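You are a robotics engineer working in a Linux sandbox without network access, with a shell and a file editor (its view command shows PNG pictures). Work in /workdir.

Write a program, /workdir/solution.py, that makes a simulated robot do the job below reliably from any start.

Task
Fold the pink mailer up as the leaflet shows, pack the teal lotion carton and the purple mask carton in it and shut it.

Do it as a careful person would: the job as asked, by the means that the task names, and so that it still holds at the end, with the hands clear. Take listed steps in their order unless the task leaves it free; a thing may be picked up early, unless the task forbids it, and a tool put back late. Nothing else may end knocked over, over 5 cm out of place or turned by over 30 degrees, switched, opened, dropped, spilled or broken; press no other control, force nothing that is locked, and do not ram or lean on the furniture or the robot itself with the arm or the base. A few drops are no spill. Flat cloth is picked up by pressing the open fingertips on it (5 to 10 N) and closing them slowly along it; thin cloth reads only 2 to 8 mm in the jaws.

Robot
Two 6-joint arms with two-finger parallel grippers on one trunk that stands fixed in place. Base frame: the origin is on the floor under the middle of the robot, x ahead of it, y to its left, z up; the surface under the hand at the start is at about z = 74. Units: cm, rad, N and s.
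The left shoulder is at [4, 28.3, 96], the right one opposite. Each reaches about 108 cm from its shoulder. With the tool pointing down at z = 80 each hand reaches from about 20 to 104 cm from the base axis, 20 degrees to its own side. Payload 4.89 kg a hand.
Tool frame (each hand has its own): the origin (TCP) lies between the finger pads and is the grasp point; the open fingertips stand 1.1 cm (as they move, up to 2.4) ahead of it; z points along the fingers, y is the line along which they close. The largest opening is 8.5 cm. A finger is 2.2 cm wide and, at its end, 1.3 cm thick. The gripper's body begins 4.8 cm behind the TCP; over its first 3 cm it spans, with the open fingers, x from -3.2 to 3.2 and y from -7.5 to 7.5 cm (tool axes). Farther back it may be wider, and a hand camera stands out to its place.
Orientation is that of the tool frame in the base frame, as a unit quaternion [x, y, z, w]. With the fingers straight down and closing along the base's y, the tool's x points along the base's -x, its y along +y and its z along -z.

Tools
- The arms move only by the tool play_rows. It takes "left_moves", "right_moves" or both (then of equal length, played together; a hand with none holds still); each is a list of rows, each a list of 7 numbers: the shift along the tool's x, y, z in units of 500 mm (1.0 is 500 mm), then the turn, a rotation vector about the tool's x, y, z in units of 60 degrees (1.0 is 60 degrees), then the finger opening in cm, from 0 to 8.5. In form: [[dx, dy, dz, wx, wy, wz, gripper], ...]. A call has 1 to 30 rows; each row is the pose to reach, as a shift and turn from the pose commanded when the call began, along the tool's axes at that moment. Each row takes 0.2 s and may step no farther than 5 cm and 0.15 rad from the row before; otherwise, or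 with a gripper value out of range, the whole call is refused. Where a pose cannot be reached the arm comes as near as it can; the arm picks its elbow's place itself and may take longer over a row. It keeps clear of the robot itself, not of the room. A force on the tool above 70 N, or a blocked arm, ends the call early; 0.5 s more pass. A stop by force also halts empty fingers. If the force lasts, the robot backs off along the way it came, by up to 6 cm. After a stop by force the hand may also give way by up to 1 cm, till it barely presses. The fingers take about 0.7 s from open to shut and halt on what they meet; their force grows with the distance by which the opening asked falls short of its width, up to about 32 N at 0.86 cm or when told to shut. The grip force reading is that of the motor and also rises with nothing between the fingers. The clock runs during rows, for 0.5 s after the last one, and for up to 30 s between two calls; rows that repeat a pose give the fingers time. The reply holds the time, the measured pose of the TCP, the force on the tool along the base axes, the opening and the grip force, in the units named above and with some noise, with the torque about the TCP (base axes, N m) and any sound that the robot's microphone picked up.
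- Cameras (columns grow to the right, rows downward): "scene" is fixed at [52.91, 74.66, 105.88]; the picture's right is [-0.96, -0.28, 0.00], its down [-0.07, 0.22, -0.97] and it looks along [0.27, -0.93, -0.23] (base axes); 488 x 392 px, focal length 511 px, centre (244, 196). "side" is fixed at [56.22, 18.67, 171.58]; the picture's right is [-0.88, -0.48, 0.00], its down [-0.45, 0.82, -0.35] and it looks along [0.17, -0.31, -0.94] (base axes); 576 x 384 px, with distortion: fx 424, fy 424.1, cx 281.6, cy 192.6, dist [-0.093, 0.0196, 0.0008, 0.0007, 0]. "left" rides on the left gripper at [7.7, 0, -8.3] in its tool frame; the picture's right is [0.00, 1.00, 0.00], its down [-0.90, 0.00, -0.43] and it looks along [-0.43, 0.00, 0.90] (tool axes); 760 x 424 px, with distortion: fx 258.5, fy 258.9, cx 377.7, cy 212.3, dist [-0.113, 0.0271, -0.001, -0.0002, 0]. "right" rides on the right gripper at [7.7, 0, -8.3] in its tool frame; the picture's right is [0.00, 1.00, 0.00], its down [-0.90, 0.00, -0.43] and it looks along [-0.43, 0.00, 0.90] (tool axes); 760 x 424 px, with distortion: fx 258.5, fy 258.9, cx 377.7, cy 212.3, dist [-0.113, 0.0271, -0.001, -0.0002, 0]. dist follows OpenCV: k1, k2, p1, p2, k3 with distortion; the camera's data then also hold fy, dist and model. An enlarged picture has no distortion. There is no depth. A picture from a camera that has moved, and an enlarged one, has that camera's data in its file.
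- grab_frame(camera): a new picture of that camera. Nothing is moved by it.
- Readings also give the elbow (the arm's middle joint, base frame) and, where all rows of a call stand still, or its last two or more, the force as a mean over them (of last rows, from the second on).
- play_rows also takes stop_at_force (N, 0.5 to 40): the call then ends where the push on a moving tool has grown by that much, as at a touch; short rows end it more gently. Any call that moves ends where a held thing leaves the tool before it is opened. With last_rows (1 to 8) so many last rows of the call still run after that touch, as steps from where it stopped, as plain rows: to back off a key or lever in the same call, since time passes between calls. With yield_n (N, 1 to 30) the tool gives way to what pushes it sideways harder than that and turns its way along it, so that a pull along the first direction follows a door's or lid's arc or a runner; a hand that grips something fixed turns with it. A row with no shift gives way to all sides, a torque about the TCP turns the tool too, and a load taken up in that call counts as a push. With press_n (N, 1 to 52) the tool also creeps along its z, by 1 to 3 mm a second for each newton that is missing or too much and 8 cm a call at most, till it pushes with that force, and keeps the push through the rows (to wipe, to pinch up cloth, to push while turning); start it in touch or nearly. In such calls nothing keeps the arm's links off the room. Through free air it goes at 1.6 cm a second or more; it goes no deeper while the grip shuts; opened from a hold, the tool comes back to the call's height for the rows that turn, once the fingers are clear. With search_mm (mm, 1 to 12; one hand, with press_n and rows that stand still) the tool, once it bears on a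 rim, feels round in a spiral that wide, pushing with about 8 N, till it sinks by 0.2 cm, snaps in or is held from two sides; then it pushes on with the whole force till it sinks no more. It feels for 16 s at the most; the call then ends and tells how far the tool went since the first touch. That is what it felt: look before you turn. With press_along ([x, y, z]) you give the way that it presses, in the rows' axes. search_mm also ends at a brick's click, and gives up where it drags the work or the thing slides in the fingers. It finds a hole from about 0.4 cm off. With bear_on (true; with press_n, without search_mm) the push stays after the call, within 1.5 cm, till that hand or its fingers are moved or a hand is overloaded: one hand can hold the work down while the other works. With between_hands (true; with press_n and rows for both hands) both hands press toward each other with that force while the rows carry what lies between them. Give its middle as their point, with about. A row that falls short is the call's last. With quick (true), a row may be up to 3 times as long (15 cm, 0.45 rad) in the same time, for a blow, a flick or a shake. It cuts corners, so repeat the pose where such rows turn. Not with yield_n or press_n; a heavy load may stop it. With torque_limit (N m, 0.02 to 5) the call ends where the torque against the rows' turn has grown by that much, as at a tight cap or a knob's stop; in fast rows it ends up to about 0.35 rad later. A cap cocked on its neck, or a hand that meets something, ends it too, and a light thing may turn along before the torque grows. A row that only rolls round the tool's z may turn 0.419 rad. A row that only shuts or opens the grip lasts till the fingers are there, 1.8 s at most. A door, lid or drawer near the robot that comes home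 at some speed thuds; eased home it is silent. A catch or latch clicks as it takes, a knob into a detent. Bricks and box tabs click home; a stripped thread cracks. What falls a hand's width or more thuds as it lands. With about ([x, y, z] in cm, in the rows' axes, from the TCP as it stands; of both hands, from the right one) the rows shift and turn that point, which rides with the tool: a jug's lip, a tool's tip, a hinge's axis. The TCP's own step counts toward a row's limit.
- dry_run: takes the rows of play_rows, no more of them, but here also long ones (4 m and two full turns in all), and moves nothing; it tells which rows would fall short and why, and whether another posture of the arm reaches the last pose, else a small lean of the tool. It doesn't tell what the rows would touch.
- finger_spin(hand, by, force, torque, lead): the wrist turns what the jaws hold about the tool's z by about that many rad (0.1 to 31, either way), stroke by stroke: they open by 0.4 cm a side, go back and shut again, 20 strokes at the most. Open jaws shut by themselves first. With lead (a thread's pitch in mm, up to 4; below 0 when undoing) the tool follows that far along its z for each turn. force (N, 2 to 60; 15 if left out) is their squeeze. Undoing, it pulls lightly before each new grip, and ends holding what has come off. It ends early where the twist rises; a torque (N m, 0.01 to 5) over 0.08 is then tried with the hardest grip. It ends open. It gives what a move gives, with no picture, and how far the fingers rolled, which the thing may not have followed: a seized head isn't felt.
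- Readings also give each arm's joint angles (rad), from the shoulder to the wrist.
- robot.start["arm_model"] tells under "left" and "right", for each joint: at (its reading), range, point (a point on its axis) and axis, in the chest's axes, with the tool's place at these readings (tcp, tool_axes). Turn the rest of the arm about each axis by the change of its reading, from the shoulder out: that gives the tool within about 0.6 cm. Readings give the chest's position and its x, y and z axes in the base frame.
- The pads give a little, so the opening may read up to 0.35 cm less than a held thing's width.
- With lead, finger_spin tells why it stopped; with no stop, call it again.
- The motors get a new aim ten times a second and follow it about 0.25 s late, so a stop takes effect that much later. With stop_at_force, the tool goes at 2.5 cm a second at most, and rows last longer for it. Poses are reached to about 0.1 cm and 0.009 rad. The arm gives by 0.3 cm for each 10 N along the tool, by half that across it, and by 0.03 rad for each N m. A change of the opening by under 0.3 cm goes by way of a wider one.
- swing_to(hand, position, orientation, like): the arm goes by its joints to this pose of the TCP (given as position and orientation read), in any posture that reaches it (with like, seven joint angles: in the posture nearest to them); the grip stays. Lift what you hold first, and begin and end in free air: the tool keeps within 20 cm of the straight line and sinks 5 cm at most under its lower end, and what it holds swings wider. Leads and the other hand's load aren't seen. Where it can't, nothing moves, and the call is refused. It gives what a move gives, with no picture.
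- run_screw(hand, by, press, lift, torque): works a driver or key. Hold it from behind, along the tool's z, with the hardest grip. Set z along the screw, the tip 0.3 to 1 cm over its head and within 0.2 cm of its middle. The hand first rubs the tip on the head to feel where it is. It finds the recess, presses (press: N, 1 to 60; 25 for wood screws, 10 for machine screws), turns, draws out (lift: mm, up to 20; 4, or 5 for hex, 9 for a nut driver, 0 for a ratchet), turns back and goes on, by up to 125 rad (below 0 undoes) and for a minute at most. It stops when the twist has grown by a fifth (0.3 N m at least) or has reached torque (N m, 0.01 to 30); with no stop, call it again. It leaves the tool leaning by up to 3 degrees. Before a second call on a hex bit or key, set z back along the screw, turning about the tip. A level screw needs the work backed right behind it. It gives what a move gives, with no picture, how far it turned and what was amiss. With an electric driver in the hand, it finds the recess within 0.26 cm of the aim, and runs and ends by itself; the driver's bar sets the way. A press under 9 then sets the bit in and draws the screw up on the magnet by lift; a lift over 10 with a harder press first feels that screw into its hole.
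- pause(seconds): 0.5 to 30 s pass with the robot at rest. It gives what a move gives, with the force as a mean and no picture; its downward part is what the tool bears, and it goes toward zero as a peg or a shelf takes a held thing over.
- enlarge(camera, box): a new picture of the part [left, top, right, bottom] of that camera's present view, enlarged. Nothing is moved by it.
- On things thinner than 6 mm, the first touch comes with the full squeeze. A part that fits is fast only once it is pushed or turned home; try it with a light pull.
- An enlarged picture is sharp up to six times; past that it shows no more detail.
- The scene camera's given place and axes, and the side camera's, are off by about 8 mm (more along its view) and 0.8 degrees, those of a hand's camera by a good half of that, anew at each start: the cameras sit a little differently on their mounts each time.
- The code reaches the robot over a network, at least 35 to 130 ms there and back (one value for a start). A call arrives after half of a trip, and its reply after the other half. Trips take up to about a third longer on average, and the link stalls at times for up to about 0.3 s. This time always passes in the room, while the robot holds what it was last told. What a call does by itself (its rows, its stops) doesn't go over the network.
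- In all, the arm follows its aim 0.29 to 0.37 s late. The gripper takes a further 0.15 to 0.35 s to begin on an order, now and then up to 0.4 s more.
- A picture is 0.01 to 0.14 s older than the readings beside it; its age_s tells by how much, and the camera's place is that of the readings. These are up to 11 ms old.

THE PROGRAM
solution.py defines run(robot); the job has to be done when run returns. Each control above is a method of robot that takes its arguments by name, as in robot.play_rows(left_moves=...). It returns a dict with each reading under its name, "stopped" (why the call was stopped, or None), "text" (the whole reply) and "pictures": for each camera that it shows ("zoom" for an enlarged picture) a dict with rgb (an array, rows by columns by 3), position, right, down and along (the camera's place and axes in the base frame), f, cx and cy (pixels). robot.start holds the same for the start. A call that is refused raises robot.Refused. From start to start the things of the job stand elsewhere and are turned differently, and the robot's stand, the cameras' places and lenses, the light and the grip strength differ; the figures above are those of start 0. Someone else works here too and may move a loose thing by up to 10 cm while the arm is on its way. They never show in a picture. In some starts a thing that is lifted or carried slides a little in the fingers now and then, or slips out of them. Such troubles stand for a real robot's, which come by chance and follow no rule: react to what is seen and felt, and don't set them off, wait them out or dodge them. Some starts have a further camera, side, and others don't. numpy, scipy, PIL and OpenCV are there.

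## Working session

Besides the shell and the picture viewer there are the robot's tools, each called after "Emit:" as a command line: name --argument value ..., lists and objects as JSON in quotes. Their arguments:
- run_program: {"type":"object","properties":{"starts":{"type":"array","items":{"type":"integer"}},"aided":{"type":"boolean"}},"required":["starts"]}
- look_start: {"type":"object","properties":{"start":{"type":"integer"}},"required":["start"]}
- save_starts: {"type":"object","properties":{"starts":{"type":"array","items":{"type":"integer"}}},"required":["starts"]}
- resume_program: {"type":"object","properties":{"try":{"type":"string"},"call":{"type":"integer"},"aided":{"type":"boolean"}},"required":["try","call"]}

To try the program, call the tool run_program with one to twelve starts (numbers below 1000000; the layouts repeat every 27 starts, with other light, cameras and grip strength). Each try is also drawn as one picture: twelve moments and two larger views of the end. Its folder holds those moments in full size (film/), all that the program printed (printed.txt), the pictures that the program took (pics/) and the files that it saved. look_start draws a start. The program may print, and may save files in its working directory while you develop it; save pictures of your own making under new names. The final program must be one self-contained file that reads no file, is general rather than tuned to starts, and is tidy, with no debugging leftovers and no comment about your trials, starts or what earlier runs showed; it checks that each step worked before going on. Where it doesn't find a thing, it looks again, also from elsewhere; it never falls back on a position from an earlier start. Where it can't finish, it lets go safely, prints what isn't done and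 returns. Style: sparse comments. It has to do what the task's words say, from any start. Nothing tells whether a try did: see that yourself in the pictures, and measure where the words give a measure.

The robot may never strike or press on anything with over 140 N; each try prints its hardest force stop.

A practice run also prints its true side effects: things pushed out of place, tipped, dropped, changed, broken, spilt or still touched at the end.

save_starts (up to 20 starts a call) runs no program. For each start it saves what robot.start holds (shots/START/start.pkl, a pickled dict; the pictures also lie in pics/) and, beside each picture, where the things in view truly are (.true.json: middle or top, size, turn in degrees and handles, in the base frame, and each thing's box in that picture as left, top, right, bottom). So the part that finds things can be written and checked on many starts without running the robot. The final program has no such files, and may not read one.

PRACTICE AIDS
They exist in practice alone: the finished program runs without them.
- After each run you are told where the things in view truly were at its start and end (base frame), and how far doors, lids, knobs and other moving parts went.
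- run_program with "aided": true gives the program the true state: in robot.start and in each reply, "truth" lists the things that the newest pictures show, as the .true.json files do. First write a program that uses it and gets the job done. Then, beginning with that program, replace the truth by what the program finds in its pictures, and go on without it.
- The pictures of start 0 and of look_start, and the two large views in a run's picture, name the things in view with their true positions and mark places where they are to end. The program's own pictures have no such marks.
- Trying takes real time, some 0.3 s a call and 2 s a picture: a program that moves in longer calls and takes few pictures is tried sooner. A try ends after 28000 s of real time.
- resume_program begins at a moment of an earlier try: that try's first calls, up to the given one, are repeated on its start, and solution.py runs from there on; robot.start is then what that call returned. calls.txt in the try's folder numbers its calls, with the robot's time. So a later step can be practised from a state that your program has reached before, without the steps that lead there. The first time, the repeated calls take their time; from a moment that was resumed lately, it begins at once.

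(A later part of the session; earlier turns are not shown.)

```bash
cd /workdir; sed -n 1,345p dev/job.py
```

```text
SURVEY = [((22, 62, 37), (-90, 10, 0)), ((22, 76, 34), (0, 0, 90)), ((22, 76, 34), (0, 0, -90))]
SECOND_SURVEY = [((36, 60, 40), (-90, 15, 0)), ((13, 64, 41), (-90, 15, 0)), ((34, 72, 37), (0, 0, 90))]
PRESS_POINTS = [(18.5, 0), (-18.5, 0), (12, 0), (-12, 0), (0, -8.5), (6, -8.5), (-6, -8.5), (0, 23.5),
                (5, 18.5), (-5, 18.5), (0, 13), (6, 8), (-6, 8), (6, 0), (-6, 0)]
MIDDLE = (0, 4.5, 0)
HANDLES = {'front': 5.5, 'left front ear': 1.2, 'right front ear': 1.2}
FREE = {'x': 9, 'y': 9, 'yaw': 20}
ROLLED = {'outer': 90, 'top': 84, 'inner': 96, 'front ear': 90, 'back ear': 90}
LIDS = [{'lid': a, 'flap': b} for a, b in ((90, 88), (0, 45), (30, 50), (58, 65), (0, 0), (25, 0), (55, 0))]


def flap_crease(lid):
    return vec(5.3 - 9.96 * sin(lid), 6.22 + 9.96 * cos(lid))


def on_wall(frame, out, up, tilt, grip=SHUT):
    """Pose with the jaws astride a wall that stands at this tilt on the frame's x axis."""
    return (*tip(frame.at(0, -out, up), frame.tool(-90, 90 - tilt, 90))[:2], grip)


def on_board(leaflet, along, height, lean, twist=0., grip=SHUT):
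    """Pose with the fingertips against the leaflet's board."""
    board, slope = place_of(leaflet), LEAFLET.slope
    normal = board.dir(0, -sin(slope), cos(slope))
    point = board.at(along, height * cos(slope), .4 + height * sin(slope))
    return against(point, normal, rotv(normal * np.radians(-twist)) @ board.tool(-90, lean), grip)


def crease_of(mailer, panel):
    """Frame on the middle of a panel's crease, its y pointing into the blank."""
    blank, (_, point, (x, y), outline) = place_of(mailer), PANELS[panel]
    middle = np.where((x, y), point, np.mean(outline, axis=0))
    return Place(blank.at(*middle, CARD / 2), blank.yaw + np.degrees(np.arctan2(x, -y)))


def rear_of(leaflet):
    return max(place_of(leaflet).at(side * LEAFLET.width / 2, LEAFLET.depth, 0)[0] for side in HAND)


def within_reach(side, p):
    return np.hypot(p[0] - 4, p[1] + 28.3 * side) < 91


def on_side(side, angles):
    return {f'{HAND[side]} {part}': angle for part, angle in angles.items()}


def looseness(state):
    """How far each entry of the mailer's state may be from what is expected."""
    spread = dict(FREE)
    for wall in ('front', 'back'):
        if state.get(wall):
            spread[wall] = 8
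        for hand in HANDS:
            if (state.get(wall) or state.get(f'{hand} {wall} ear')) and not state.get(hand + ' outer'):
                spread[f'{hand} {wall} ear'] = 12
    if state.get('back'):
        spread.update({part: 12 if abs(state.get(part, 0)) > 20 else 2 for part in ('lid', 'flap', 'left wing', 'right wing')})
    spread.update({h + ' outer': 4 for h in HANDS if state.get(h + ' outer')})
    return spread


def near(a, b, distance, angle):
    return np.linalg.norm((a.origin - b.origin)[:2]) < distance and abs(wrap(a.yaw - b.yaw)) < angle


class Job:
    def __init__(self, robot):
        self.robot, self.arms = robot, Arms(robot)
        self.cameras = {h: Camera() for h in HANDS}
        self.top, self.cartons, self.strength, self.speed, self.seen = 74., {}, 56, np.zeros(3), 0.
        self.spot = self.mailer = self.leaflet = self.taken = self.grasp = self.wall = None

    # Looking

    def look(self, *hands):
        return [View(self.robot.grab_frame(camera=h)['pictures'][h], self.cameras[h]) for h in hands or HANDS]

    def tour(self, stops):
        views, floor = [], Place([0, 0, self.top])
        for point, lean in stops:
            self.arms.both(*([tip(floor.on(side).at(*point), floor.on(side).tool(*lean))] for side in HAND), step=4.5, settle=2)
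            views += self.look()
        return views

    def survey(self):
        """Find the blank, calibrate both hand cameras on its outline, then find the rest."""
        anywhere = {'x': 78, 'y': 0, 'z': self.top, 'yaw': 0}
        for stops in (SURVEY, SECOND_SURVEY, SURVEY):
            views = self.tour(stops)
            for camera in self.cameras.values():
                camera.mount = np.zeros(6)
            guess = search(MAILER, views, anywhere, np.arange(52, 102, 2.5), np.arange(-40, 41, 2.5), np.arange(0, 360, 10))
            self.mailer, quality = fit(MAILER, views, guess, FREE, calibrate=True)
            self.edge = table_edge(views, self.top)
            if quality > .65 and self.edge:
                break
        else:
            raise Trouble('the flat mailer or the table edge is not found')
        self.see_leaflet(views)
        self.home = self.leaflet and dict(self.leaflet)
        known = Plan.cover(MAILER, self.mailer)
        for carton in (TEAL, PURPLE):
            self.cartons[carton] = anywhere
            self.find_carton(carton, views)
            known |= Plan.cover(carton, self.cartons[carton])
        self.clutter = Plan.clutter(views, self.top, known) & (Plan.x > self.edge + 1)
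        blocked = Plan.y[self.clutter & (Plan.x < self.edge + 28) & (Plan.distance(known) > 4)]
        right, left = blocked[blocked < -15].max(initial=-75), blocked[blocked > 15].min(initial=75)
        centre = np.clip(0, right + 41, left - 41) if left - right > 82 else (left + right) / 2
        self.spot = Place([self.edge + 7.6, centre, self.top], -90)
        self.reversed = Place([max(self.edge + 12.5, 72.5), centre, self.top], 90)

    def see_leaflet(self, views):
        guess = self.leaflet or {'x': self.edge + 43, 'y': 0, 'z': self.top, 'yaw': -90}
        xs, ys = (np.arange(-r, r + 1, 1.5) for r in ((12, 12) if self.leaflet else (19.5, 42)))
        guess = search(LEAFLET, views, guess, guess['x'] + xs, guess['y'] + ys, guess['yaw'] + np.arange(-45, 46, 5))
        found, quality = fit(LEAFLET, views, guess, FREE)
        if quality > .5:
            self.leaflet = found
        return quality > .5

    def see_carton(self, carton, views, radius):
        state = self.cartons[carton]
        for wide in (False, True):
            if wide:
                xs, ys = (np.arange(max(state[k] - radius, a), min(state[k] + radius, b), 1.5) for k, a, b in (('x', 50, 112), ('y', -62, 62)))
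                state = search(carton, views, state, xs, ys, np.arange(0, 180, 15))
            found, quality = fit(carton, views, state, FREE, reaches=(9, 6, 4, 3, 3))
            if quality > .45 and agreement(carton, views, found) > 9:
                self.cartons[carton] = found
                return True
        return False

    def find_carton(self, carton, views):
        if not (self.see_carton(carton, views, 70) or any(self.see_carton(carton, self.tour(s), 70) for s in (SECOND_SURVEY, SURVEY))):
            raise Trouble(f'the {carton.name} is not found')

    def see_mailer(self, views, options=({},), radius=14, good=.55):
        """Fit each set of crease angles and keep the one that the pictures bear out, the first if in doubt."""
        for wide in (False, True):
            fits = []
            for option in options:
                guess = {**self.mailer, **option}
                if wide:
                    steps, turn = np.arange(-radius, radius + 1, 2.), 48 if radius < 30 or guess.get('back') else 180
                    guess = search(MAILER, views, guess, guess['x'] + steps, guess['y'] + steps, guess['yaw'] + np.arange(-turn, turn + 1, 6))
                state, quality = fit(MAILER, views, guess, looseness(guess))
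                fits.append((agreement(MAILER, views, state) + 4 * (not fits), quality, state))
            _, quality, state = max(fits, key=lambda f: f[0])
            if quality > good:
                self.mailer, self.seen = state, self.arms.last['time']
                return True
        return False

    def locate(self, *options):
        """Stand by and find the mailer; from elsewhere if that fails."""
        self.stand_by()
        self.views = self.look()
        if not self.see_mailer(self.views, options or ({},)):
            self.views = self.tour(SECOND_SURVEY)
            self.stand_by()
            if not any(self.see_mailer(self.views, options or ({},), radius) for radius in (24, 44)):
                raise Trouble('the mailer is not found in the shape expected')
        return place_of(self.mailer)

    def confirm(self, *hands):
        """The mailer's place once it is held; it must not have been moved since the last look."""
        before = place_of(self.mailer)
        if not self.see_mailer(self.look(*hands)):
            return before
        if not near(before, place_of(self.mailer), 1.6, 6):
            raise Trouble('the mailer has moved')
        return place_of(self.mailer)

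    def glance(self, side, *options):
        """Look with one hand while the other holds on."""
        self.stand_by(side)
        if not self.see_mailer(self.look(HAND[side]), options):
            raise Trouble('the mailer is not seen')

    # Common moves

    def stand_by(self, *sides):
        frames = [self.spot.on(side) for side in sides or HAND]
        self.arms.rest({HAND[f.side]: [tip(f.at(25, -8, 22), f.tool(-20, 25))] for f in frames})

    def retreat(self):
        """Put back what was taken, let go and back both hands out along their fingers, then up."""
        arms = self.arms
        if self.taken and arms.opening(self.taken[0]) > 2.5:
            hand, pose = self.taken
            rise = max(self.top + 11 - arms.aim[hand][0][2], 0)
            arms.move({hand: [shifted(arms.aim[hand], rise * UP), shifted(pose, 10 * UP), shifted(pose, 1.5 * UP)]}, step=2)
            arms.touch(hand, pose)
        self.taken = None
        for hand in sorted(HANDS, key=lambda h: -arms.aim[h][0][2]):
            p, R = arms.pose(hand)
            arms.aim[hand] = p, R, arms.aim[hand][2]
            if .1 < arms.opening(hand) < 6:
                arms.move({hand: [(p, R, max(arms.opening(hand) + 1, 2.5))]}, settle=2)
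            out = backed(arms.aim[hand], 7)
            arms.move({hand: [out, shifted(out, UP * np.clip(self.top + 26 - out[0][2], 0, 16))]}, step=2)

    def persist(self, what, step, done, tries=3):
        for _ in range(tries):
            try:
                step()
            except Trouble as trouble:
                print(f'{what}: {trouble}')
                self.retreat()
            if done():
                return
        raise Defeat(f'could not {what}')

    # Cartons

    def grasps(self, carton, state, leans):
        for lean in leans:
            for yaw in sorted((wrap(state['yaw']), wrap(state['yaw'] + 180)), key=abs):
                for side in sorted(HAND, key=lambda s: s * state['y']):
                    if abs(yaw) < 125:
                        yield HAND[side], yaw, lean

    def grasp_pose(self, carton, state, yaw, lean):
        frame = place_of({**state, 'yaw': yaw - 90})
        return tip(frame.at(0, -max(lean - 15, 0) / 8, .35 + 1.1 * sin(lean)), frame.tool(-90, lean), carton.width)

    def choose_grasp(self, carton, state, leans):
        for hand, yaw, lean in self.grasps(carton, state, leans):
            pose = self.grasp_pose(carton, state, yaw, lean)
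            if self.arms.reaches(hand, shifted(pose, 9 * UP), pose):
                return hand, yaw, lean

    def pick(self, carton, leans):
        """Take the carton across its width; gives the hand and the tool's lean."""
        arms, wide = self.arms, min(carton.width + 3, OPEN)
        state = self.cartons[carton]
        grasp = self.choose_grasp(carton, state, leans)
        if not grasp:
            raise Trouble(f'the {carton.name} is out of reach')
        hand, yaw, lean = grasp
        pose = (*self.grasp_pose(carton, state, yaw, lean)[:2], wide)
        arms.go(hand, shifted(pose, UP * 20 - 5 * vec(1, 0, 0)), shifted(pose, 9 * UP), settle=2)
        self.see_carton(carton, self.look(hand), 14)
        now = self.cartons[carton]
        yaw += (now['yaw'] - yaw + 90) % 180 - 90
        if np.hypot(now['x'] - state['x'], now['y'] - state['y']) > 2 or abs(yaw - grasp[1]) > 15:
            raise Trouble(f'the {carton.name} has moved')
        pose = (*self.grasp_pose(carton, now, yaw, lean)[:2], wide)
        arms.go(hand, shifted(pose, 3 * UP), step=2.5)
        arms.ease(hand, pose)
        if abs(arms.grip(hand, carton.width - 1) - carton.width) > .55:
            arms.grip(hand, wide)
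            raise Trouble(f'the {carton.name} is not in the fingers')
        self.taken = hand, arms.aim[hand]
        arms.shift(hand, 3.5 * UP, step=1.5, carrying=True)
        return hand, lean

    def work_zone(self):
        """Table cells over which the blank and the fingers will pass."""
        x, y = Plan.x - self.edge, Plan.y - self.spot.origin[1]
        zone = (np.abs(y) < 36) & (x < 12) | (np.hypot(x - 9.5, y) < 24.5)
        blank = place_of(self.mailer)
        for _ in range(8):
            way = self.plan_stroke(blank, self.reversed)[0]
            for blank in way:
                zone |= Plan.cover(MAILER, state_of(blank))
            if near(blank, self.reversed, 1, 2):
                break
        return zone

    def park(self, carton, zone):
        arms, state = self.arms, self.cartons[carton]
        room = np.minimum(Plan.distance(zone) - 1.5, Plan.distance(self.clutter) - 5.5)
        if self.leaflet:
            x, y = Plan.local(place_of(self.leaflet))
            room = np.minimum(room, np.maximum(np.abs(x) - LEAFLET.width / 2, -y) - 10)
        for other in set(self.cartons) - {carton}:
            room = np.minimum(room, Plan.distance(Plan.cover(other, self.cartons[other])) - 4)
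        spots = [{**state, 'x': self.edge + x, 'y': y, 'yaw': 0} for x in range(12, 27, 2) for y in range(-58, 59, 2)]
        spots.sort(key=lambda s: np.hypot(s['x'] - state['x'], s['y'] - state['y']) - 30 * min(room[Plan.cover(carton, s)].min(), 0))
        hand, lean = self.pick(carton, (carton.lean, 20, 30))
        spot = next((s for s in spots[:12] if arms.reaches(hand, self.grasp_pose(carton, s, 0, min(lean, carton.lean)))), spots[0])
        pose = (*self.grasp_pose(carton, spot, 0, lean)[:2], arms.aim[hand][2])
        arms.go(hand, shifted(pose, 3.5 * UP), shifted(pose, 1.5 * UP), step=2.5, carrying=True)
        arms.touch(hand, pose)
        self.cartons[carton], self.taken = spot, None
        arms.grip(hand, carton.width + 2)
        arms.shift(hand, 14 * UP)

    def set_aside(self, carton, zone):
        try:
            self.park(carton, zone)
        except Trouble as trouble:
            print(f'move the {carton.name} aside: {trouble}')
            self.retreat()
        self.locate()
        self.see_leaflet(self.views)
        self.find_carton(carton, self.views)

    def clear_way(self):
        """Move aside each carton that is in the way or too far off for packing."""
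        for carton in self.cartons:
            def clear():
                state = self.cartons[carton]
                return (Plan.distance(self.work_zone())[Plan.cover(carton, state)].min() > .5
                        and self.choose_grasp(carton, state, [carton.lean]))

            if not clear():
                self.persist(f'move the {carton.name} aside', lambda: self.set_aside(carton, self.work_zone()), clear, 4)

    def put_in(self, carton):
        """The teal carton goes on the floor against the back wall, the purple one across it."""
        arms = self.arms
        hand, _ = self.pick(carton, [carton.lean])
        side, grip = -1 if hand == 'left' else 1, arms.aim[hand][2]
        y, z, lean, roll = (.4, .78, 10, 0) if carton is TEAL else (-.5, 4.1, 20, 90)

        def at(frame, x, y, z):
            return (*tip(frame.at(x, y, z), frame.tool(-90, lean, roll), carton.width)[:2], grip)

        frame = place_of(self.mailer).on(side)
        arms.go(hand, at(frame, 23, -1, 4.5), at(frame, 17, -1, 8.3), step=2.5, settle=2, carrying=True)
        self.see_mailer(self.look(HAND[-side]))
        frame = place_of(self.mailer).on(side)
        arms.go(hand, at(frame, 17, -1, 8.3), at(frame, 0, -1, 8.3), at(frame, 0, y, 7.8), step=2, carrying=True)
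        arms.touch(hand, at(frame, 0, y, z), step=.6)
        if arms.pose(hand)[0][2] > at(frame, 0, y, z + .9)[0][2]:
            raise Trouble(f'the {carton.name} does not go in')
        self.taken = None
        arms.grip(hand, carton.width + 1)
        arms.go(hand, backed(arms.aim[hand], 2), backed(arms.aim[hand], 12), step=2)

    def is_inside(self, carton, box):
        frame = box.on(-1 if box.origin[1] > 0 else 1)
        hand = HAND[frame.side]
        self.arms.go(hand, tip(frame.at(2, 1, 26), frame.tool(-90, 10)), settle=2)
        view, = self.look(hand)
        self.stand_by(frame.side)
        x, y = np.meshgrid(np.arange(-7.75, 8, .5), np.arange(-4.75, 5, .5))
        opening = box.origin + np.dstack([x, y, 0 * x + 6.2]) @ box.axes.T
        return sample(view.colours[carton.colour][0], view.project(opening)).sum() / 4 > 6
```

```bash
cd /workdir; sed -n 345,785p dev/job.py
```

```text
        return sample(view.colours[carton.colour][0], view.project(opening)).sum() / 4 > 6

    def pack(self, carton):
        def packed():
            if self.is_inside(carton, self.locate()):
                return True
            self.find_carton(carton, self.views)

        self.see_carton(carton, self.views, 14)
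        self.persist(f'pack the {carton.name}', lambda: self.put_in(carton), packed, 4)
        del self.cartons[carton]

    # Freeing the blank from the leaflet's stand

    def under_stand(self):
        return place_of(self.leaflet).local(MAILER.rim(self.mailer)).T[:2]

    def hook(self):
        """Place on the stand of a side wall's tab that may hang behind the board while the wall itself is out."""
        for side in HAND:
            along, depth, _ = place_of(self.leaflet).local(place_of(self.mailer).at(21.55 * side, 0, 0))
            if abs(along) < LEAFLET.width / 2 + 1.2 and -1 < depth < 0:
                return along, depth

    def catch(self, beyond=-.5):
        """Where along the stand the blank reaches under it, and how deep."""
        if not self.leaflet:
            return None
        x, y = self.under_stand()
        under = (np.abs(x) < LEAFLET.width / 2) & (y > beyond)
        if not under.any():
            return self.hook()
        depth = y[under].max()
        ends = x[under & (y > min(.2, depth - .1)) & ((y < 1.2) | (np.abs(x) > LEAFLET.width / 2 - .7))]
        middle = (ends.min() + ends.max()) / 2 if len(ends) else x[under].mean()
        return np.clip(x[under][y[under].argmax()], middle - 2, middle + 2), depth

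    def catch_point(self):
        return place_of(self.leaflet).at(self.catch()[0], 0, 0)

    def crease(self):
        return crease_of(self.mailer, self.wall)

    def far_wall(self):
        """The panel to hold the blank by: across from the catch, near the robot and none the worse for an early crease."""
        def merit(crease):
            return crease.dir(0, 1, 0) @ (unit(self.catch_point() - crease.origin) + vec(.5, 0, 0))

        return max(HANDLES, key=lambda wall: merit(crease_of(self.mailer, wall)))

    def skew(self):
        return wrap(self.leaflet['yaw'] - self.crease().yaw)

    def handle(self):
        """Point of the crease from which a pull keeps the blank askew; lying square in the joint, it sticks."""
        crease, half = self.crease(), min(HANDLES[self.wall], 3.5)
        x, y, _ = crease.local(self.catch_point())
        return Place(crease.at(np.clip(x + np.copysign(.29 * y, self.skew()), -half, half), 0, 0), crease.yaw)

    def near_end(self):
        crease = self.crease()
        return Place(crease.at(-HANDLES[self.wall] * np.clip(8 * crease.dir(1, 0, 0)[0], -1, 1), 0, 0), crease.yaw)

    def see_both(self):
        self.locate(*[{self.wall: angle} for angle in (55, 18) if self.mailer.get(self.wall)])
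        if not self.see_leaflet(self.views):
            self.leaflet = None
            if not any(self.see_leaflet(self.tour(stops)) for stops in (SURVEY[:1], SECOND_SURVEY)):
                self.leaflet = dict(self.home)
                raise Trouble('the leaflet is not seen')

    def track(self, point):
        """A caught blank may creep by itself: look again and note how fast this point of it goes."""
        before, then = point(), self.seen
        if self.see_mailer(self.look(), good=.4):
            self.speed = (point() - before) / (self.seen - then + .5)
        if np.linalg.norm(self.speed) > 1.3:
            self.speed = np.zeros(3)
            raise Trouble('the mailer has moved')

    def shortfall(self):
        end = self.near_end()
        return end.at(0, -2.4, 0)[0] + abs(end.dir(1.1, 0, 0)[0]) + .5 - self.edge + 5 * self.speed[0]

    def make_room(self, by):
        """Set aside the cartons that blank and stand would meet on this way."""
        x, y = Plan.local(place_of(self.leaflet))
        both = Plan.cover(MAILER, self.mailer) | (np.abs(x) < LEAFLET.width / 2 + 2) & (y > -4) & (y < LEAFLET.depth)
        swept = np.any([np.roll(both, (2 * t * by[1::-1]).astype(int), (0, 1)) for t in np.linspace(0, 1, 16)], axis=0)
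        for carton, state in list(self.cartons.items()):
            if swept[Plan.cover(carton, state)].any():
                self.set_aside(carton, Plan.distance(swept) < 3)

    def draw_out(self):
        """Slide the blank, and the stand with it, until the wall overhangs the table."""
        def aside():
            y = self.crease().origin[1] - self.spot.origin[1]
            return y - np.clip(y, -14, 14)

        self.make_room(vec(-max(self.shortfall(), 0) - 3, -aside(), 0))
        for extra in range(3, 11):
            _log('  NOTE draw', self.wall, self.catch() and round(self.shortfall(), 1), self.speed[:2])
            if not self.catch() or self.shortfall() < 0:
                return
            blank = place_of(self.mailer)
            self.slide(Place(blank.origin - vec(1.1 * self.shortfall() + extra + 14 * max(self.speed[0], 0), aside(), 0), blank.yaw), caught=True)
            self.leaflet.update(state_of(Place(place_of(self.leaflet).origin + place_of(self.mailer).origin - blank.origin, self.leaflet['yaw'])), z=self.top)
            if self.speed[0] > .25 and self.shortfall() < -3:
                return
            self.see_both()
        raise Trouble('the blank does not slide')

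    def take_wall(self, side):
        """Bend the overhanging wall upright and seat the fingertips in its crease, where it cannot pull out."""
        arms, hand = self.arms, HAND[side]
        arms.go(hand, shifted(on_wall(self.near_end().on(side), 3, .2, 50, OPEN), 9 * UP + 3 * self.speed), step=4.5, settle=1)
        self.track(lambda: self.crease().origin)
        frame = Place(self.near_end().origin + 4 * self.speed, self.crease().yaw, side)
        out = max(-.4, (frame.origin[0] + abs(frame.dir(1.1, 0, 0)[0]) + .4 - self.edge) / frame.dir(0, 1, 0)[0] - 3.4)
        if out > 1.1:
            raise Trouble('the blank has crept back onto the table')
        self.mailer[self.wall] = 100
        arms.go(hand, on_wall(frame, 3, .2, 50, OPEN))
        arms.go(hand, on_wall(frame, out, .2, 50, OPEN), on_wall(frame, out + .2, 1.5, 50, 7.5), on_wall(frame, 1.2, 1.9, 50), step=.7, settle=2)
        arms.grip(hand, SHUT)
        seat = Place(np.maximum(frame.origin, [self.edge + 2.5, -99, 0]), frame.yaw, side)
        arms.go(hand, on_wall(frame, 0, 3.4, 90), on_wall(seat, 0, 3.4, 90), step=1, turn=.1)
        self.pinch(hand)
        arms.go(hand, on_wall(seat, 0, 3.4, 90, .9), on_wall(seat, 0, 3.4, 90, .9), on_wall(seat, 0, -.15, 90, .9), step=.5, settle=2)
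        self.seat(seat)
        self.move_both(seat.origin - self.near_end().origin)

    def retake_wall(self, frame):
        """Take the raised wall anew, from above or from elsewhere along its crease."""
        arms, hand, wide = self.arms, HAND[frame.side], on_wall(frame, .7, .6, 85, 8)
        across, _, height = frame.local(arms.fingertips(hand))
        arms.go(hand, shifted(wide, frame.dir(across, 0, 0) if height < 3 else 8 * UP), settle=1)
        arms.rest({hand: [arms.aim[hand]]})
        arms.go(hand, wide, on_wall(frame, 0, .2, 90), step=1.5, settle=1)
        self.seat(frame)

    def seat(self, frame):
        self.pinch(HAND[frame.side])
        self.arms.go(HAND[frame.side], on_wall(frame, 0, -.1 if frame.origin[0] > self.edge + 1 else .3, 100), turn=.1)
        self.grasp = frame

    def move_both(self, by):
        for state in (self.mailer, self.leaflet):
            state.update(x=state['x'] + by[0], y=state['y'] + by[1])

    def draw_by(self, distance):
        """Move the held blank, and the stand with it, toward the robot."""
        frame = Place(self.grasp.origin - vec(distance, 0, 0), self.grasp.yaw, self.grasp.side)
        self.arms.go(HAND[frame.side], on_wall(self.grasp, 0, .4, 100), on_wall(frame, 0, .4, 100), step=1.2)
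        self.seat(frame)

    def watch(self, along):
        """Look at blank and stand while one hand holds the wall."""
        arms, side = self.arms, -self.grasp.side
        board = place_of(self.leaflet).on(side)
        beside = 13 + max(board.local(self.grasp.origin)[0], side * along)
        for back in (13, 22):
            pose = tip(board.at(beside + back - 13, -back, 5 + back), board.tool(-35, 28), OPEN)
            if arms.move({HAND[side]: [pose]}, settle=2):
                arms.wait(.5)
            arms.aim[HAND[side]] = (*arms.pose(HAND[side]), OPEN)
            views = self.look(HAND[side])
            if self.see_mailer(views, good=.4) and self.see_leaflet(views):
                return
        raise Trouble('the blank and the stand are not both seen')

    def reach_board(self, along, turns, advance):
        """Pose of the free hand on the board; first draws the work nearer if that is out of reach or the stand far back."""
        side = -self.grasp.side
        least = min(self.grasp.origin[0] - self.edge - 2.5, max(rear_of(self.leaflet) - rear_of(self.home) + 2, 0))
        for nearer in np.arange(least, 15, 1.2):
            for twist, height in ((23, 2.6), (0, 1)):
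                pose, by = on_board(self.leaflet, along, height, 0, twist * side, OPEN), vec(-nearer, 0, 0)
                if self.arms.reaches(HAND[side], *[shifted(swung(pose, self.catch_point(), UP, t), by + advance) for t in (0, min(turns), max(turns))]):
                    if abs(nearer) > .5:
                        self.draw_by(nearer)
                        self.move_both(by)
                    return shifted(pose, by)
        raise Trouble('the leaflet is out of reach')

    def meet_board(self, pose):
        arms, hand, ahead = self.arms, HAND[-self.grasp.side], place_of(self.leaflet).dir(0, 1, 0)
        arms.go(hand, shifted(pose, 6 * UP - ahead), shifted(pose, -1.2 * ahead))
        arms.touch(hand, shifted(pose, 1.5 * ahead), step=.5)
        return arms.aim[hand]

    def leave_board(self, turn):
        """Take the free hand off the board, which it has turned some part of this far."""
        arms, hand, board, catch = self.arms, HAND[-self.grasp.side], place_of(self.leaflet), self.catch_point()
        ahead = rz(turn) @ board.dir(0, 1, 0)
        arms.go(hand, shifted(arms.aim[hand], -1.2 * ahead), shifted(arms.aim[hand], 7 * UP - ahead), step=2)
        self.leaflet.update(state_of(Place(catch + rz(turn * .6) @ (board.origin - catch), board.yaw + turn * .6)))

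    def strain(self, along, way, turns, hard):
        """Draw blank and stand apart along this way while the hand on the board twists the stand through these turns.

        For a hard pull the holding hand presses on the table, which adds friction to its pinch, and the other hand advances.
        Returns the greatest force reached.
        """
        arms, holder, hand = self.arms, HAND[self.grasp.side], HAND[-self.grasp.side]
        stop = self.meet_board(self.reach_board(along, turns, (4.5 if hard else 1) * way))
        catch, seated, limit = self.catch_point(), arms.aim[holder], np.clip(self.catch()[1] + 5.5, 7, 8.5 if hard else 10)
        pressed, press = hard and self.grasp.origin[0] > self.edge + 1, np.interp(self.strength, [38, 56], [46, 26])
        held, aid, swing = (shifted(seated, -press / 40 * UP), 8 + .38 * press, 4) if pressed else (shifted(seated, .3 * UP), 0, 8)
        arms.go(holder, held, step=.5, settle=1)
        turn, drawn, step, phase, pulls = 0, 0, 1.4, 0, []
        while len(pulls) < (50 if hard else 30) and drawn < limit and phase < len(turns):
            twist = np.clip(turns[phase] - turn, -swing, swing)
            turn, drawn = turn + twist, drawn + step
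            if pressed and held[0][2] > seated[0][2] - 3:
                held = shifted(held, np.clip((arms.force(holder)[2] - press) / 25, -.5, .3) * UP)
            stopped = arms.move({holder: [shifted(held, -drawn * way * (not pressed))],
                                 hand: [shifted(swung(stop, catch, UP, turn), drawn * way * pressed)]}, step=.7, turn=.1, settle=2)
            pull, gap = -arms.force(hand) @ way, arms.opening(holder)
            pulls.append(pull)
            _log(f"  PULL {turn:.0f} {turn:.0f}:{drawn - pull / 16:.1f} P{pull:.0f},{arms.force(holder) @ way:.0f},{arms.force(hand) @ np.cross(UP, way):.0f},{arms.force(hand)[2]:.0f} g{gap:.2f} M{arms.last[hand + '_moment'][2]:.1f} A{arms.force(holder) @ np.cross(UP, way):.0f},{arms.force(holder)[2]:.0f}", stopped or '')
            if gap > .7 and pull > 25:
                self.strength = np.clip(pull - aid - 3, self.strength - 22, self.strength - 2).clip(30)
            if stopped or not .1 < gap < 1.3 or len(pulls) > 2 and max(pulls[-2:]) < 5:
                break
            wanted = min(self.strength + aid, 62 if hard else 44 + 4 * phase, max(pull, 24) if gap > .6 else 99)
            jammed = phase and -arms.last[hand + '_moment'][2] * np.sign(twist) > .037 * pull > .9
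            if jammed or abs(turn - turns[phase]) < .1 and (pull > wanted - 5 or phase and twist or len(pulls) > 6 + 4 * hard):
                phase += 1
                if hard and (jammed or not twist) and arms.wait(6):
                    break
            room = min(wanted + arms.force(hand) @ way, 65 - max(np.linalg.norm(arms.force(h)) for h in HANDS))
            step = np.clip(room / 18, -.6, 1.1 if pull < 22 else .5 if hard else .9)
        slack = max(-arms.force(hand) @ way, 0) / 16 * way
        by = (slack + arms.aim[holder][0] - held[0]) * [1, 1, 0] * (not pressed)
        arms.move({holder: [arms.aim[holder], shifted(seated, by)], hand: [shifted(arms.aim[hand], -slack * pressed)]}, step=1)
        self.leave_board(turn)
        self.grasp = Place(self.grasp.origin + by, self.grasp.yaw, self.grasp.side)
        self.mailer.update(state_of(Place(place_of(self.mailer).origin + by, self.mailer['yaw'])))
        return max(pulls)

    def work_loose(self, hard):
        """Twisting the stand to and fro under a steady pull walks the card out of its joint."""
        side, board, skew = self.grasp.side, place_of(self.leaflet), self.skew()
        if not near(self.handle(), self.grasp, 2, 7) or not .15 < self.arms.opening(HAND[side]) < .6:
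            self.retake_wall(self.handle().on(side))
            _log('  NOTE regrip')
        _log('  NOTE', 'hard' if hard else 'soft')
        way = unit((self.catch_point() - self.grasp.origin) * [1, 1, 0])
        square = np.degrees(np.arcsin(np.cross(board.dir(0, 1, 0), way)[2]))
        swing = np.copysign(14, square)
        turns = square + vec(-np.clip(square, -11, 11), *(swing, -swing) * (5 if hard else 2), 0)
        turns = np.copysign(np.maximum((skew + turns) * np.sign(skew), 10), skew) - skew
        return self.strain(np.clip(self.catch()[0], -15.5, 15.5), way, turns, hard)

    def pull_free(self):
        """One hand holds the blank by a wall across from the catch while the other works the stand off it."""
        if not self.mailer.get(self.wall):
            self.wall = self.far_wall()
        raised = self.mailer.get(self.wall, 0) > 35
        if not raised:
            self.draw_out()
        if not self.catch():
            return
        along, depths, force = self.catch()[0], [], 0
        side = 1 if .8 * place_of(self.leaflet).at(along, -14, 0)[1] > self.handle().origin[1] else -1
        if raised:
            self.retake_wall(self.handle().on(side))
            self.mailer[self.wall] = 100
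        else:
            self.take_wall(side)
        while True:
            self.watch(along)
            _log('  NOTE held', HAND[side], 't', round(self.arms.last['time']), self.grasp.origin[:2].round(), self.crease().local(self.grasp.origin)[:2].round(1), 'skew', round(self.skew()), self.catch() and self.crease().local(self.catch_point())[:2].round(1), 'str', round(self.strength))
            if not self.catch():
                break
            along, depth = self.catch()
            depths.append(depth)
            if len(depths) > 8 and min(depths[-6:]) > min(depths[1:-6]) - .3:
                break
            force = self.work_loose(hard=force > 25 and any(np.diff(depths) > -1.2))
        stuck = self.catch()
        if self.grasp.origin[0] < self.edge + 1:
            self.set_down()
        self.arms.grip(HAND[side], 8)
        self.arms.shift(HAND[side], 12 * UP)
        if stuck:
            raise Defeat("the blank is stuck fast in the leaflet's stand")
    def set_down(self):
        """Bring the held blank back over the table, as far as the stand leaves room, and always far enough to lie there."""
        x, y = self.under_stand()
        room = 30 if self.catch() else -y[np.abs(x) < LEAFLET.width / 2 + 3].max(initial=-30) - 3.5
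        by = max(min(self.edge + 2.5 - self.grasp.origin[0], room), self.edge + 4 - place_of(self.mailer).at(*MIDDLE)[0], 0)
        self.draw_by(-by)
        self.mailer['x'] += by

    def push_leaflet(self):
        ahead = place_of(self.leaflet).dir(0, 1, 0)
        now, goal = ([on_board(state, 13 * side, 4.5, 45) for side in HAND] for state in (self.leaflet, self.home))
        self.arms.both(*([shifted(pose, 8 * UP - 5 * ahead), shifted(pose, -2 * ahead)] for pose in now))
        self.arms.move({h: [a, shifted(b, -.5 * ahead)] for h, a, b in zip(HANDS, now, goal)}, step=1, stop_at_force=20)
        self.leaflet = {**self.home, 'x': (self.home['x'] + self.leaflet['x']) / 2}
        self.arms.both(*([shifted(self.arms.aim[h], by) for by in (-3 * ahead, 8 * UP - 8 * ahead)] for h in HANDS))

    def flatten(self):
        """One fingertip pins the blank while the other rocks down on the wall that served as a handle."""
        blank, crease = place_of(self.mailer), self.crease()
        overhang = self.edge - crease.origin[0]
        if overhang > 1:
            return self.slide(Place(blank.origin + vec(overhang + 3, 0, 0), blank.yaw))
        frame = crease.on(-1 if crease.origin[1] > 0 else 1)
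        arms, hand, flat = self.arms, HAND[frame.side], tip(frame.at(0, .8, -.35), frame.tool(0, 0, 90), 7.5)
        way = [swung(flat, frame.at(0, 5.2, 0), np.cross(frame.dir(0, -1, 0), UP), a) for a in (36, 24, 12, 0)]
        arms.go(hand, shifted(way[0], 10 * UP), shifted(way[0], 2 * UP))
        arms.go(hand, *way, step=.6, turn=.08)
        arms.wait(8)
        self.lift_off(hand)

    def free_blank(self):
        def seen(test):
            return lambda: self.see_both() or test()

        def back():
            return near(place_of(self.leaflet), place_of(self.home), 3.2, 12) or self.leaflet['x'] > self.home['x'] - 1

        if not self.catch():
            return
        try:
            self.persist('free the blank from the leaflet', self.pull_free, seen(lambda: not self.catch(.3)), 4)
        finally:
            if not seen(back)():
                self.persist('put the leaflet back', self.push_leaflet, seen(back))
        if self.mailer.get(self.wall, 0) > 30:
            self.persist('flatten the blank', self.flatten, seen(lambda: self.mailer[self.wall] < 30), 4)

    # Moving the mailer

    def plan_stroke(self, blank, goal, haste=1):
        """Largest part of the way to the goal that two fingertips pressed on the blank can slide it."""
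        start, end, turn = blank.at(*MIDDLE), goal.at(*MIDDLE), wrap(goal.yaw - blank.yaw)
        if np.linalg.norm(end - start) > 5 and abs(turn) > 15:
            turn = 0.
        best = None
        for part in np.linspace(1, .1, 10):
            if abs(turn * part) > 62:
                continue
            way = []
            for t in np.linspace(0, part, 9):
                yaw = blank.yaw + turn * t
                way.append(Place(start + (end - start) * t - rz(yaw) @ MIDDLE, yaw))
            tracks = [np.array([w.at(x, y, CARD) for w in way]) for x, y in PRESS_POINTS]
            tracks = [t for t in tracks if t[:, 0].min() > self.edge + 2.5 and t[:, 0].max() < max(self.edge + 30, 86)]
            for a in [t for t in tracks if all(within_reach(-1, p) for p in t)]:
                for b in [t for t in tracks if all(within_reach(1, p) for p in t)]:
                    span = np.linalg.norm(a[0] - b[0])
                    score = part ** haste * min(span, 34) ** 1.5 + .01 * span
                    if (a - b)[:, 1].min() > 15 and (best is None or score > best[0]):
                        best = score, way, (a, b), turn * part
        if best is None:
            raise Trouble('the blank is out of reach')
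        return best[1:]

    def slide(self, goal, caught=False):
        arms, blank = self.arms, place_of(self.mailer)
        way, tracks, turn = self.plan_stroke(blank, goal, 3 if caught else 1)
        ways = []
        for side, track in zip(HAND, tracks):
            rolls = np.linspace(-turn / 2, turn / 2, len(track)) * side
            ways.append([against(p, UP, self.spot.on(side).tool(-45, 24, r)) for p, r in zip(track, rolls)])
        arms.both(*([shifted(w[0], 11 * UP)] for w in ways), settle=2)
        if caught:
            self.track(lambda: place_of(self.mailer).at(*MIDDLE))
            lead = place_of(self.mailer).origin - blank.origin + 4 * self.speed
            ways = [[shifted(p, lead * (1 - k / (len(w) - 1))) for k, p in enumerate(w)] for w in ways]
        else:
            self.confirm()
        arms.both(*([shifted(w[0], 2.5 * UP)] for w in ways), step=2.5)
        if arms.move({h: [shifted(w[0], .6 * UP)] for h, w in zip(HANDS, ways)}, step=1, stop_at_force=5):
            raise Trouble('something lies on the blank')
        ways, done, self.seen = {h: [shifted(p, -.75 * UP) for p in w] for h, w in zip(HANDS, ways)}, 0, arms.last['time'] + 2
        for _ in range(6 if caught else 2):
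            stopped = (arms.move({h: w[done:done + 1] for h, w in ways.items()}, step=.4, settle=1)
                       or arms.move({h: w[done + 1:] for h, w in ways.items()}, step=1.5 if caught else .8, settle=1))
            done = np.argmin([np.linalg.norm(p[0] - arms.aim['left'][0]) + np.linalg.norm(q[0] - arms.aim['right'][0]) for p, q in zip(*ways.values())])
            _log('  TEXT', stopped)
            if not stopped or 'force' not in stopped or done == len(way) - 1:
                break
        self.mailer.update(state_of(way[done]))
        arms.run({h: [shifted(arms.aim[h], rise * UP) for rise in (.75, 1.5, 2.8, 11)] for h in HANDS})

    def bring_to_edge(self):
        def in_place():
            blank = self.locate()
            off = blank.origin - self.reversed.origin
            self.see_leaflet(self.views)
            for carton in self.cartons:
                self.see_carton(carton, self.views, 12)
            return abs(wrap(blank.yaw - self.reversed.yaw)) < 6 and abs(off[0]) < 1.5 and abs(off[1]) < 2.5

        def stroke():
            if self.catch(.6):
                self.free_blank()
            self.clear_way()
            self.slide(self.reversed)

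        self.free_blank()
        if not in_place():
            self.persist('slide the blank to the edge', stroke, in_place, 8)

    def carry(self):
        """Carry the mailer by its upright tuck flap to where its front wall overhangs the table."""
        arms, box, goal = self.arms, place_of(self.mailer), self.spot
        side = -1 if box.origin[1] > 0 else 1
        hand, turn = HAND[side], wrap(goal.yaw - box.yaw)
        if abs(turn) > 150 and turn * side > 0:
            turn -= 360 * side
        rolls = [wrap(box.yaw + k) for k in (0, 180)]
        R = rz(min(rolls, key=lambda r: max(abs(r), abs(r + turn)) - .3 * side * r)) @ DOWN
        flap = MAILER.point(self.mailer, 'flap', 0, 26.5)
        arms.go(hand, shifted(arms.aim[hand], 6 * UP), tip(flap + 6 * UP, R, OPEN), tip(flap + 1 * UP, R, OPEN))
        arms.ease(hand, tip(flap - 3.2 * UP, R, OPEN))
        self.pinch(hand)
        held = box.local(arms.aim[hand][0]) * [1, 0, 1] + [0, 5.45, 0]
        way = [(Place(goal.origin, box.yaw + turn * t).at(*held) + 1.2 * UP, rz(turn * t) @ R, SHUT) for t in np.linspace(0, 1, 2 + int(abs(turn) / 16))]
        arms.go(hand, shifted(arms.aim[hand], 1.2 * UP), *way, shifted(way[-1], -1.2 * UP), step=1.6, turn=.1, settle=1, carrying=True)
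        self.mailer.update(state_of(goal))
        arms.grip(hand, OPEN)
        arms.shift(hand, 7 * UP)

    def put_in_place(self, depth=3.5, angle=9):
        def in_place():
            off = place_of(self.mailer).origin - self.spot.origin
            return abs(off[0]) < depth and abs(off[1]) < 3.5 and abs(wrap(self.mailer['yaw'] - self.spot.yaw)) < angle

        if not in_place() and max(abs(self.mailer.get(part, 0)) for part in ('lid', 'flap')) < 15:
            self.persist('carry the mailer into place', self.carry, lambda: self.locate() and in_place(), 4)
        return place_of(self.mailer)

    # Holding

    def pinch(self, hand):
```

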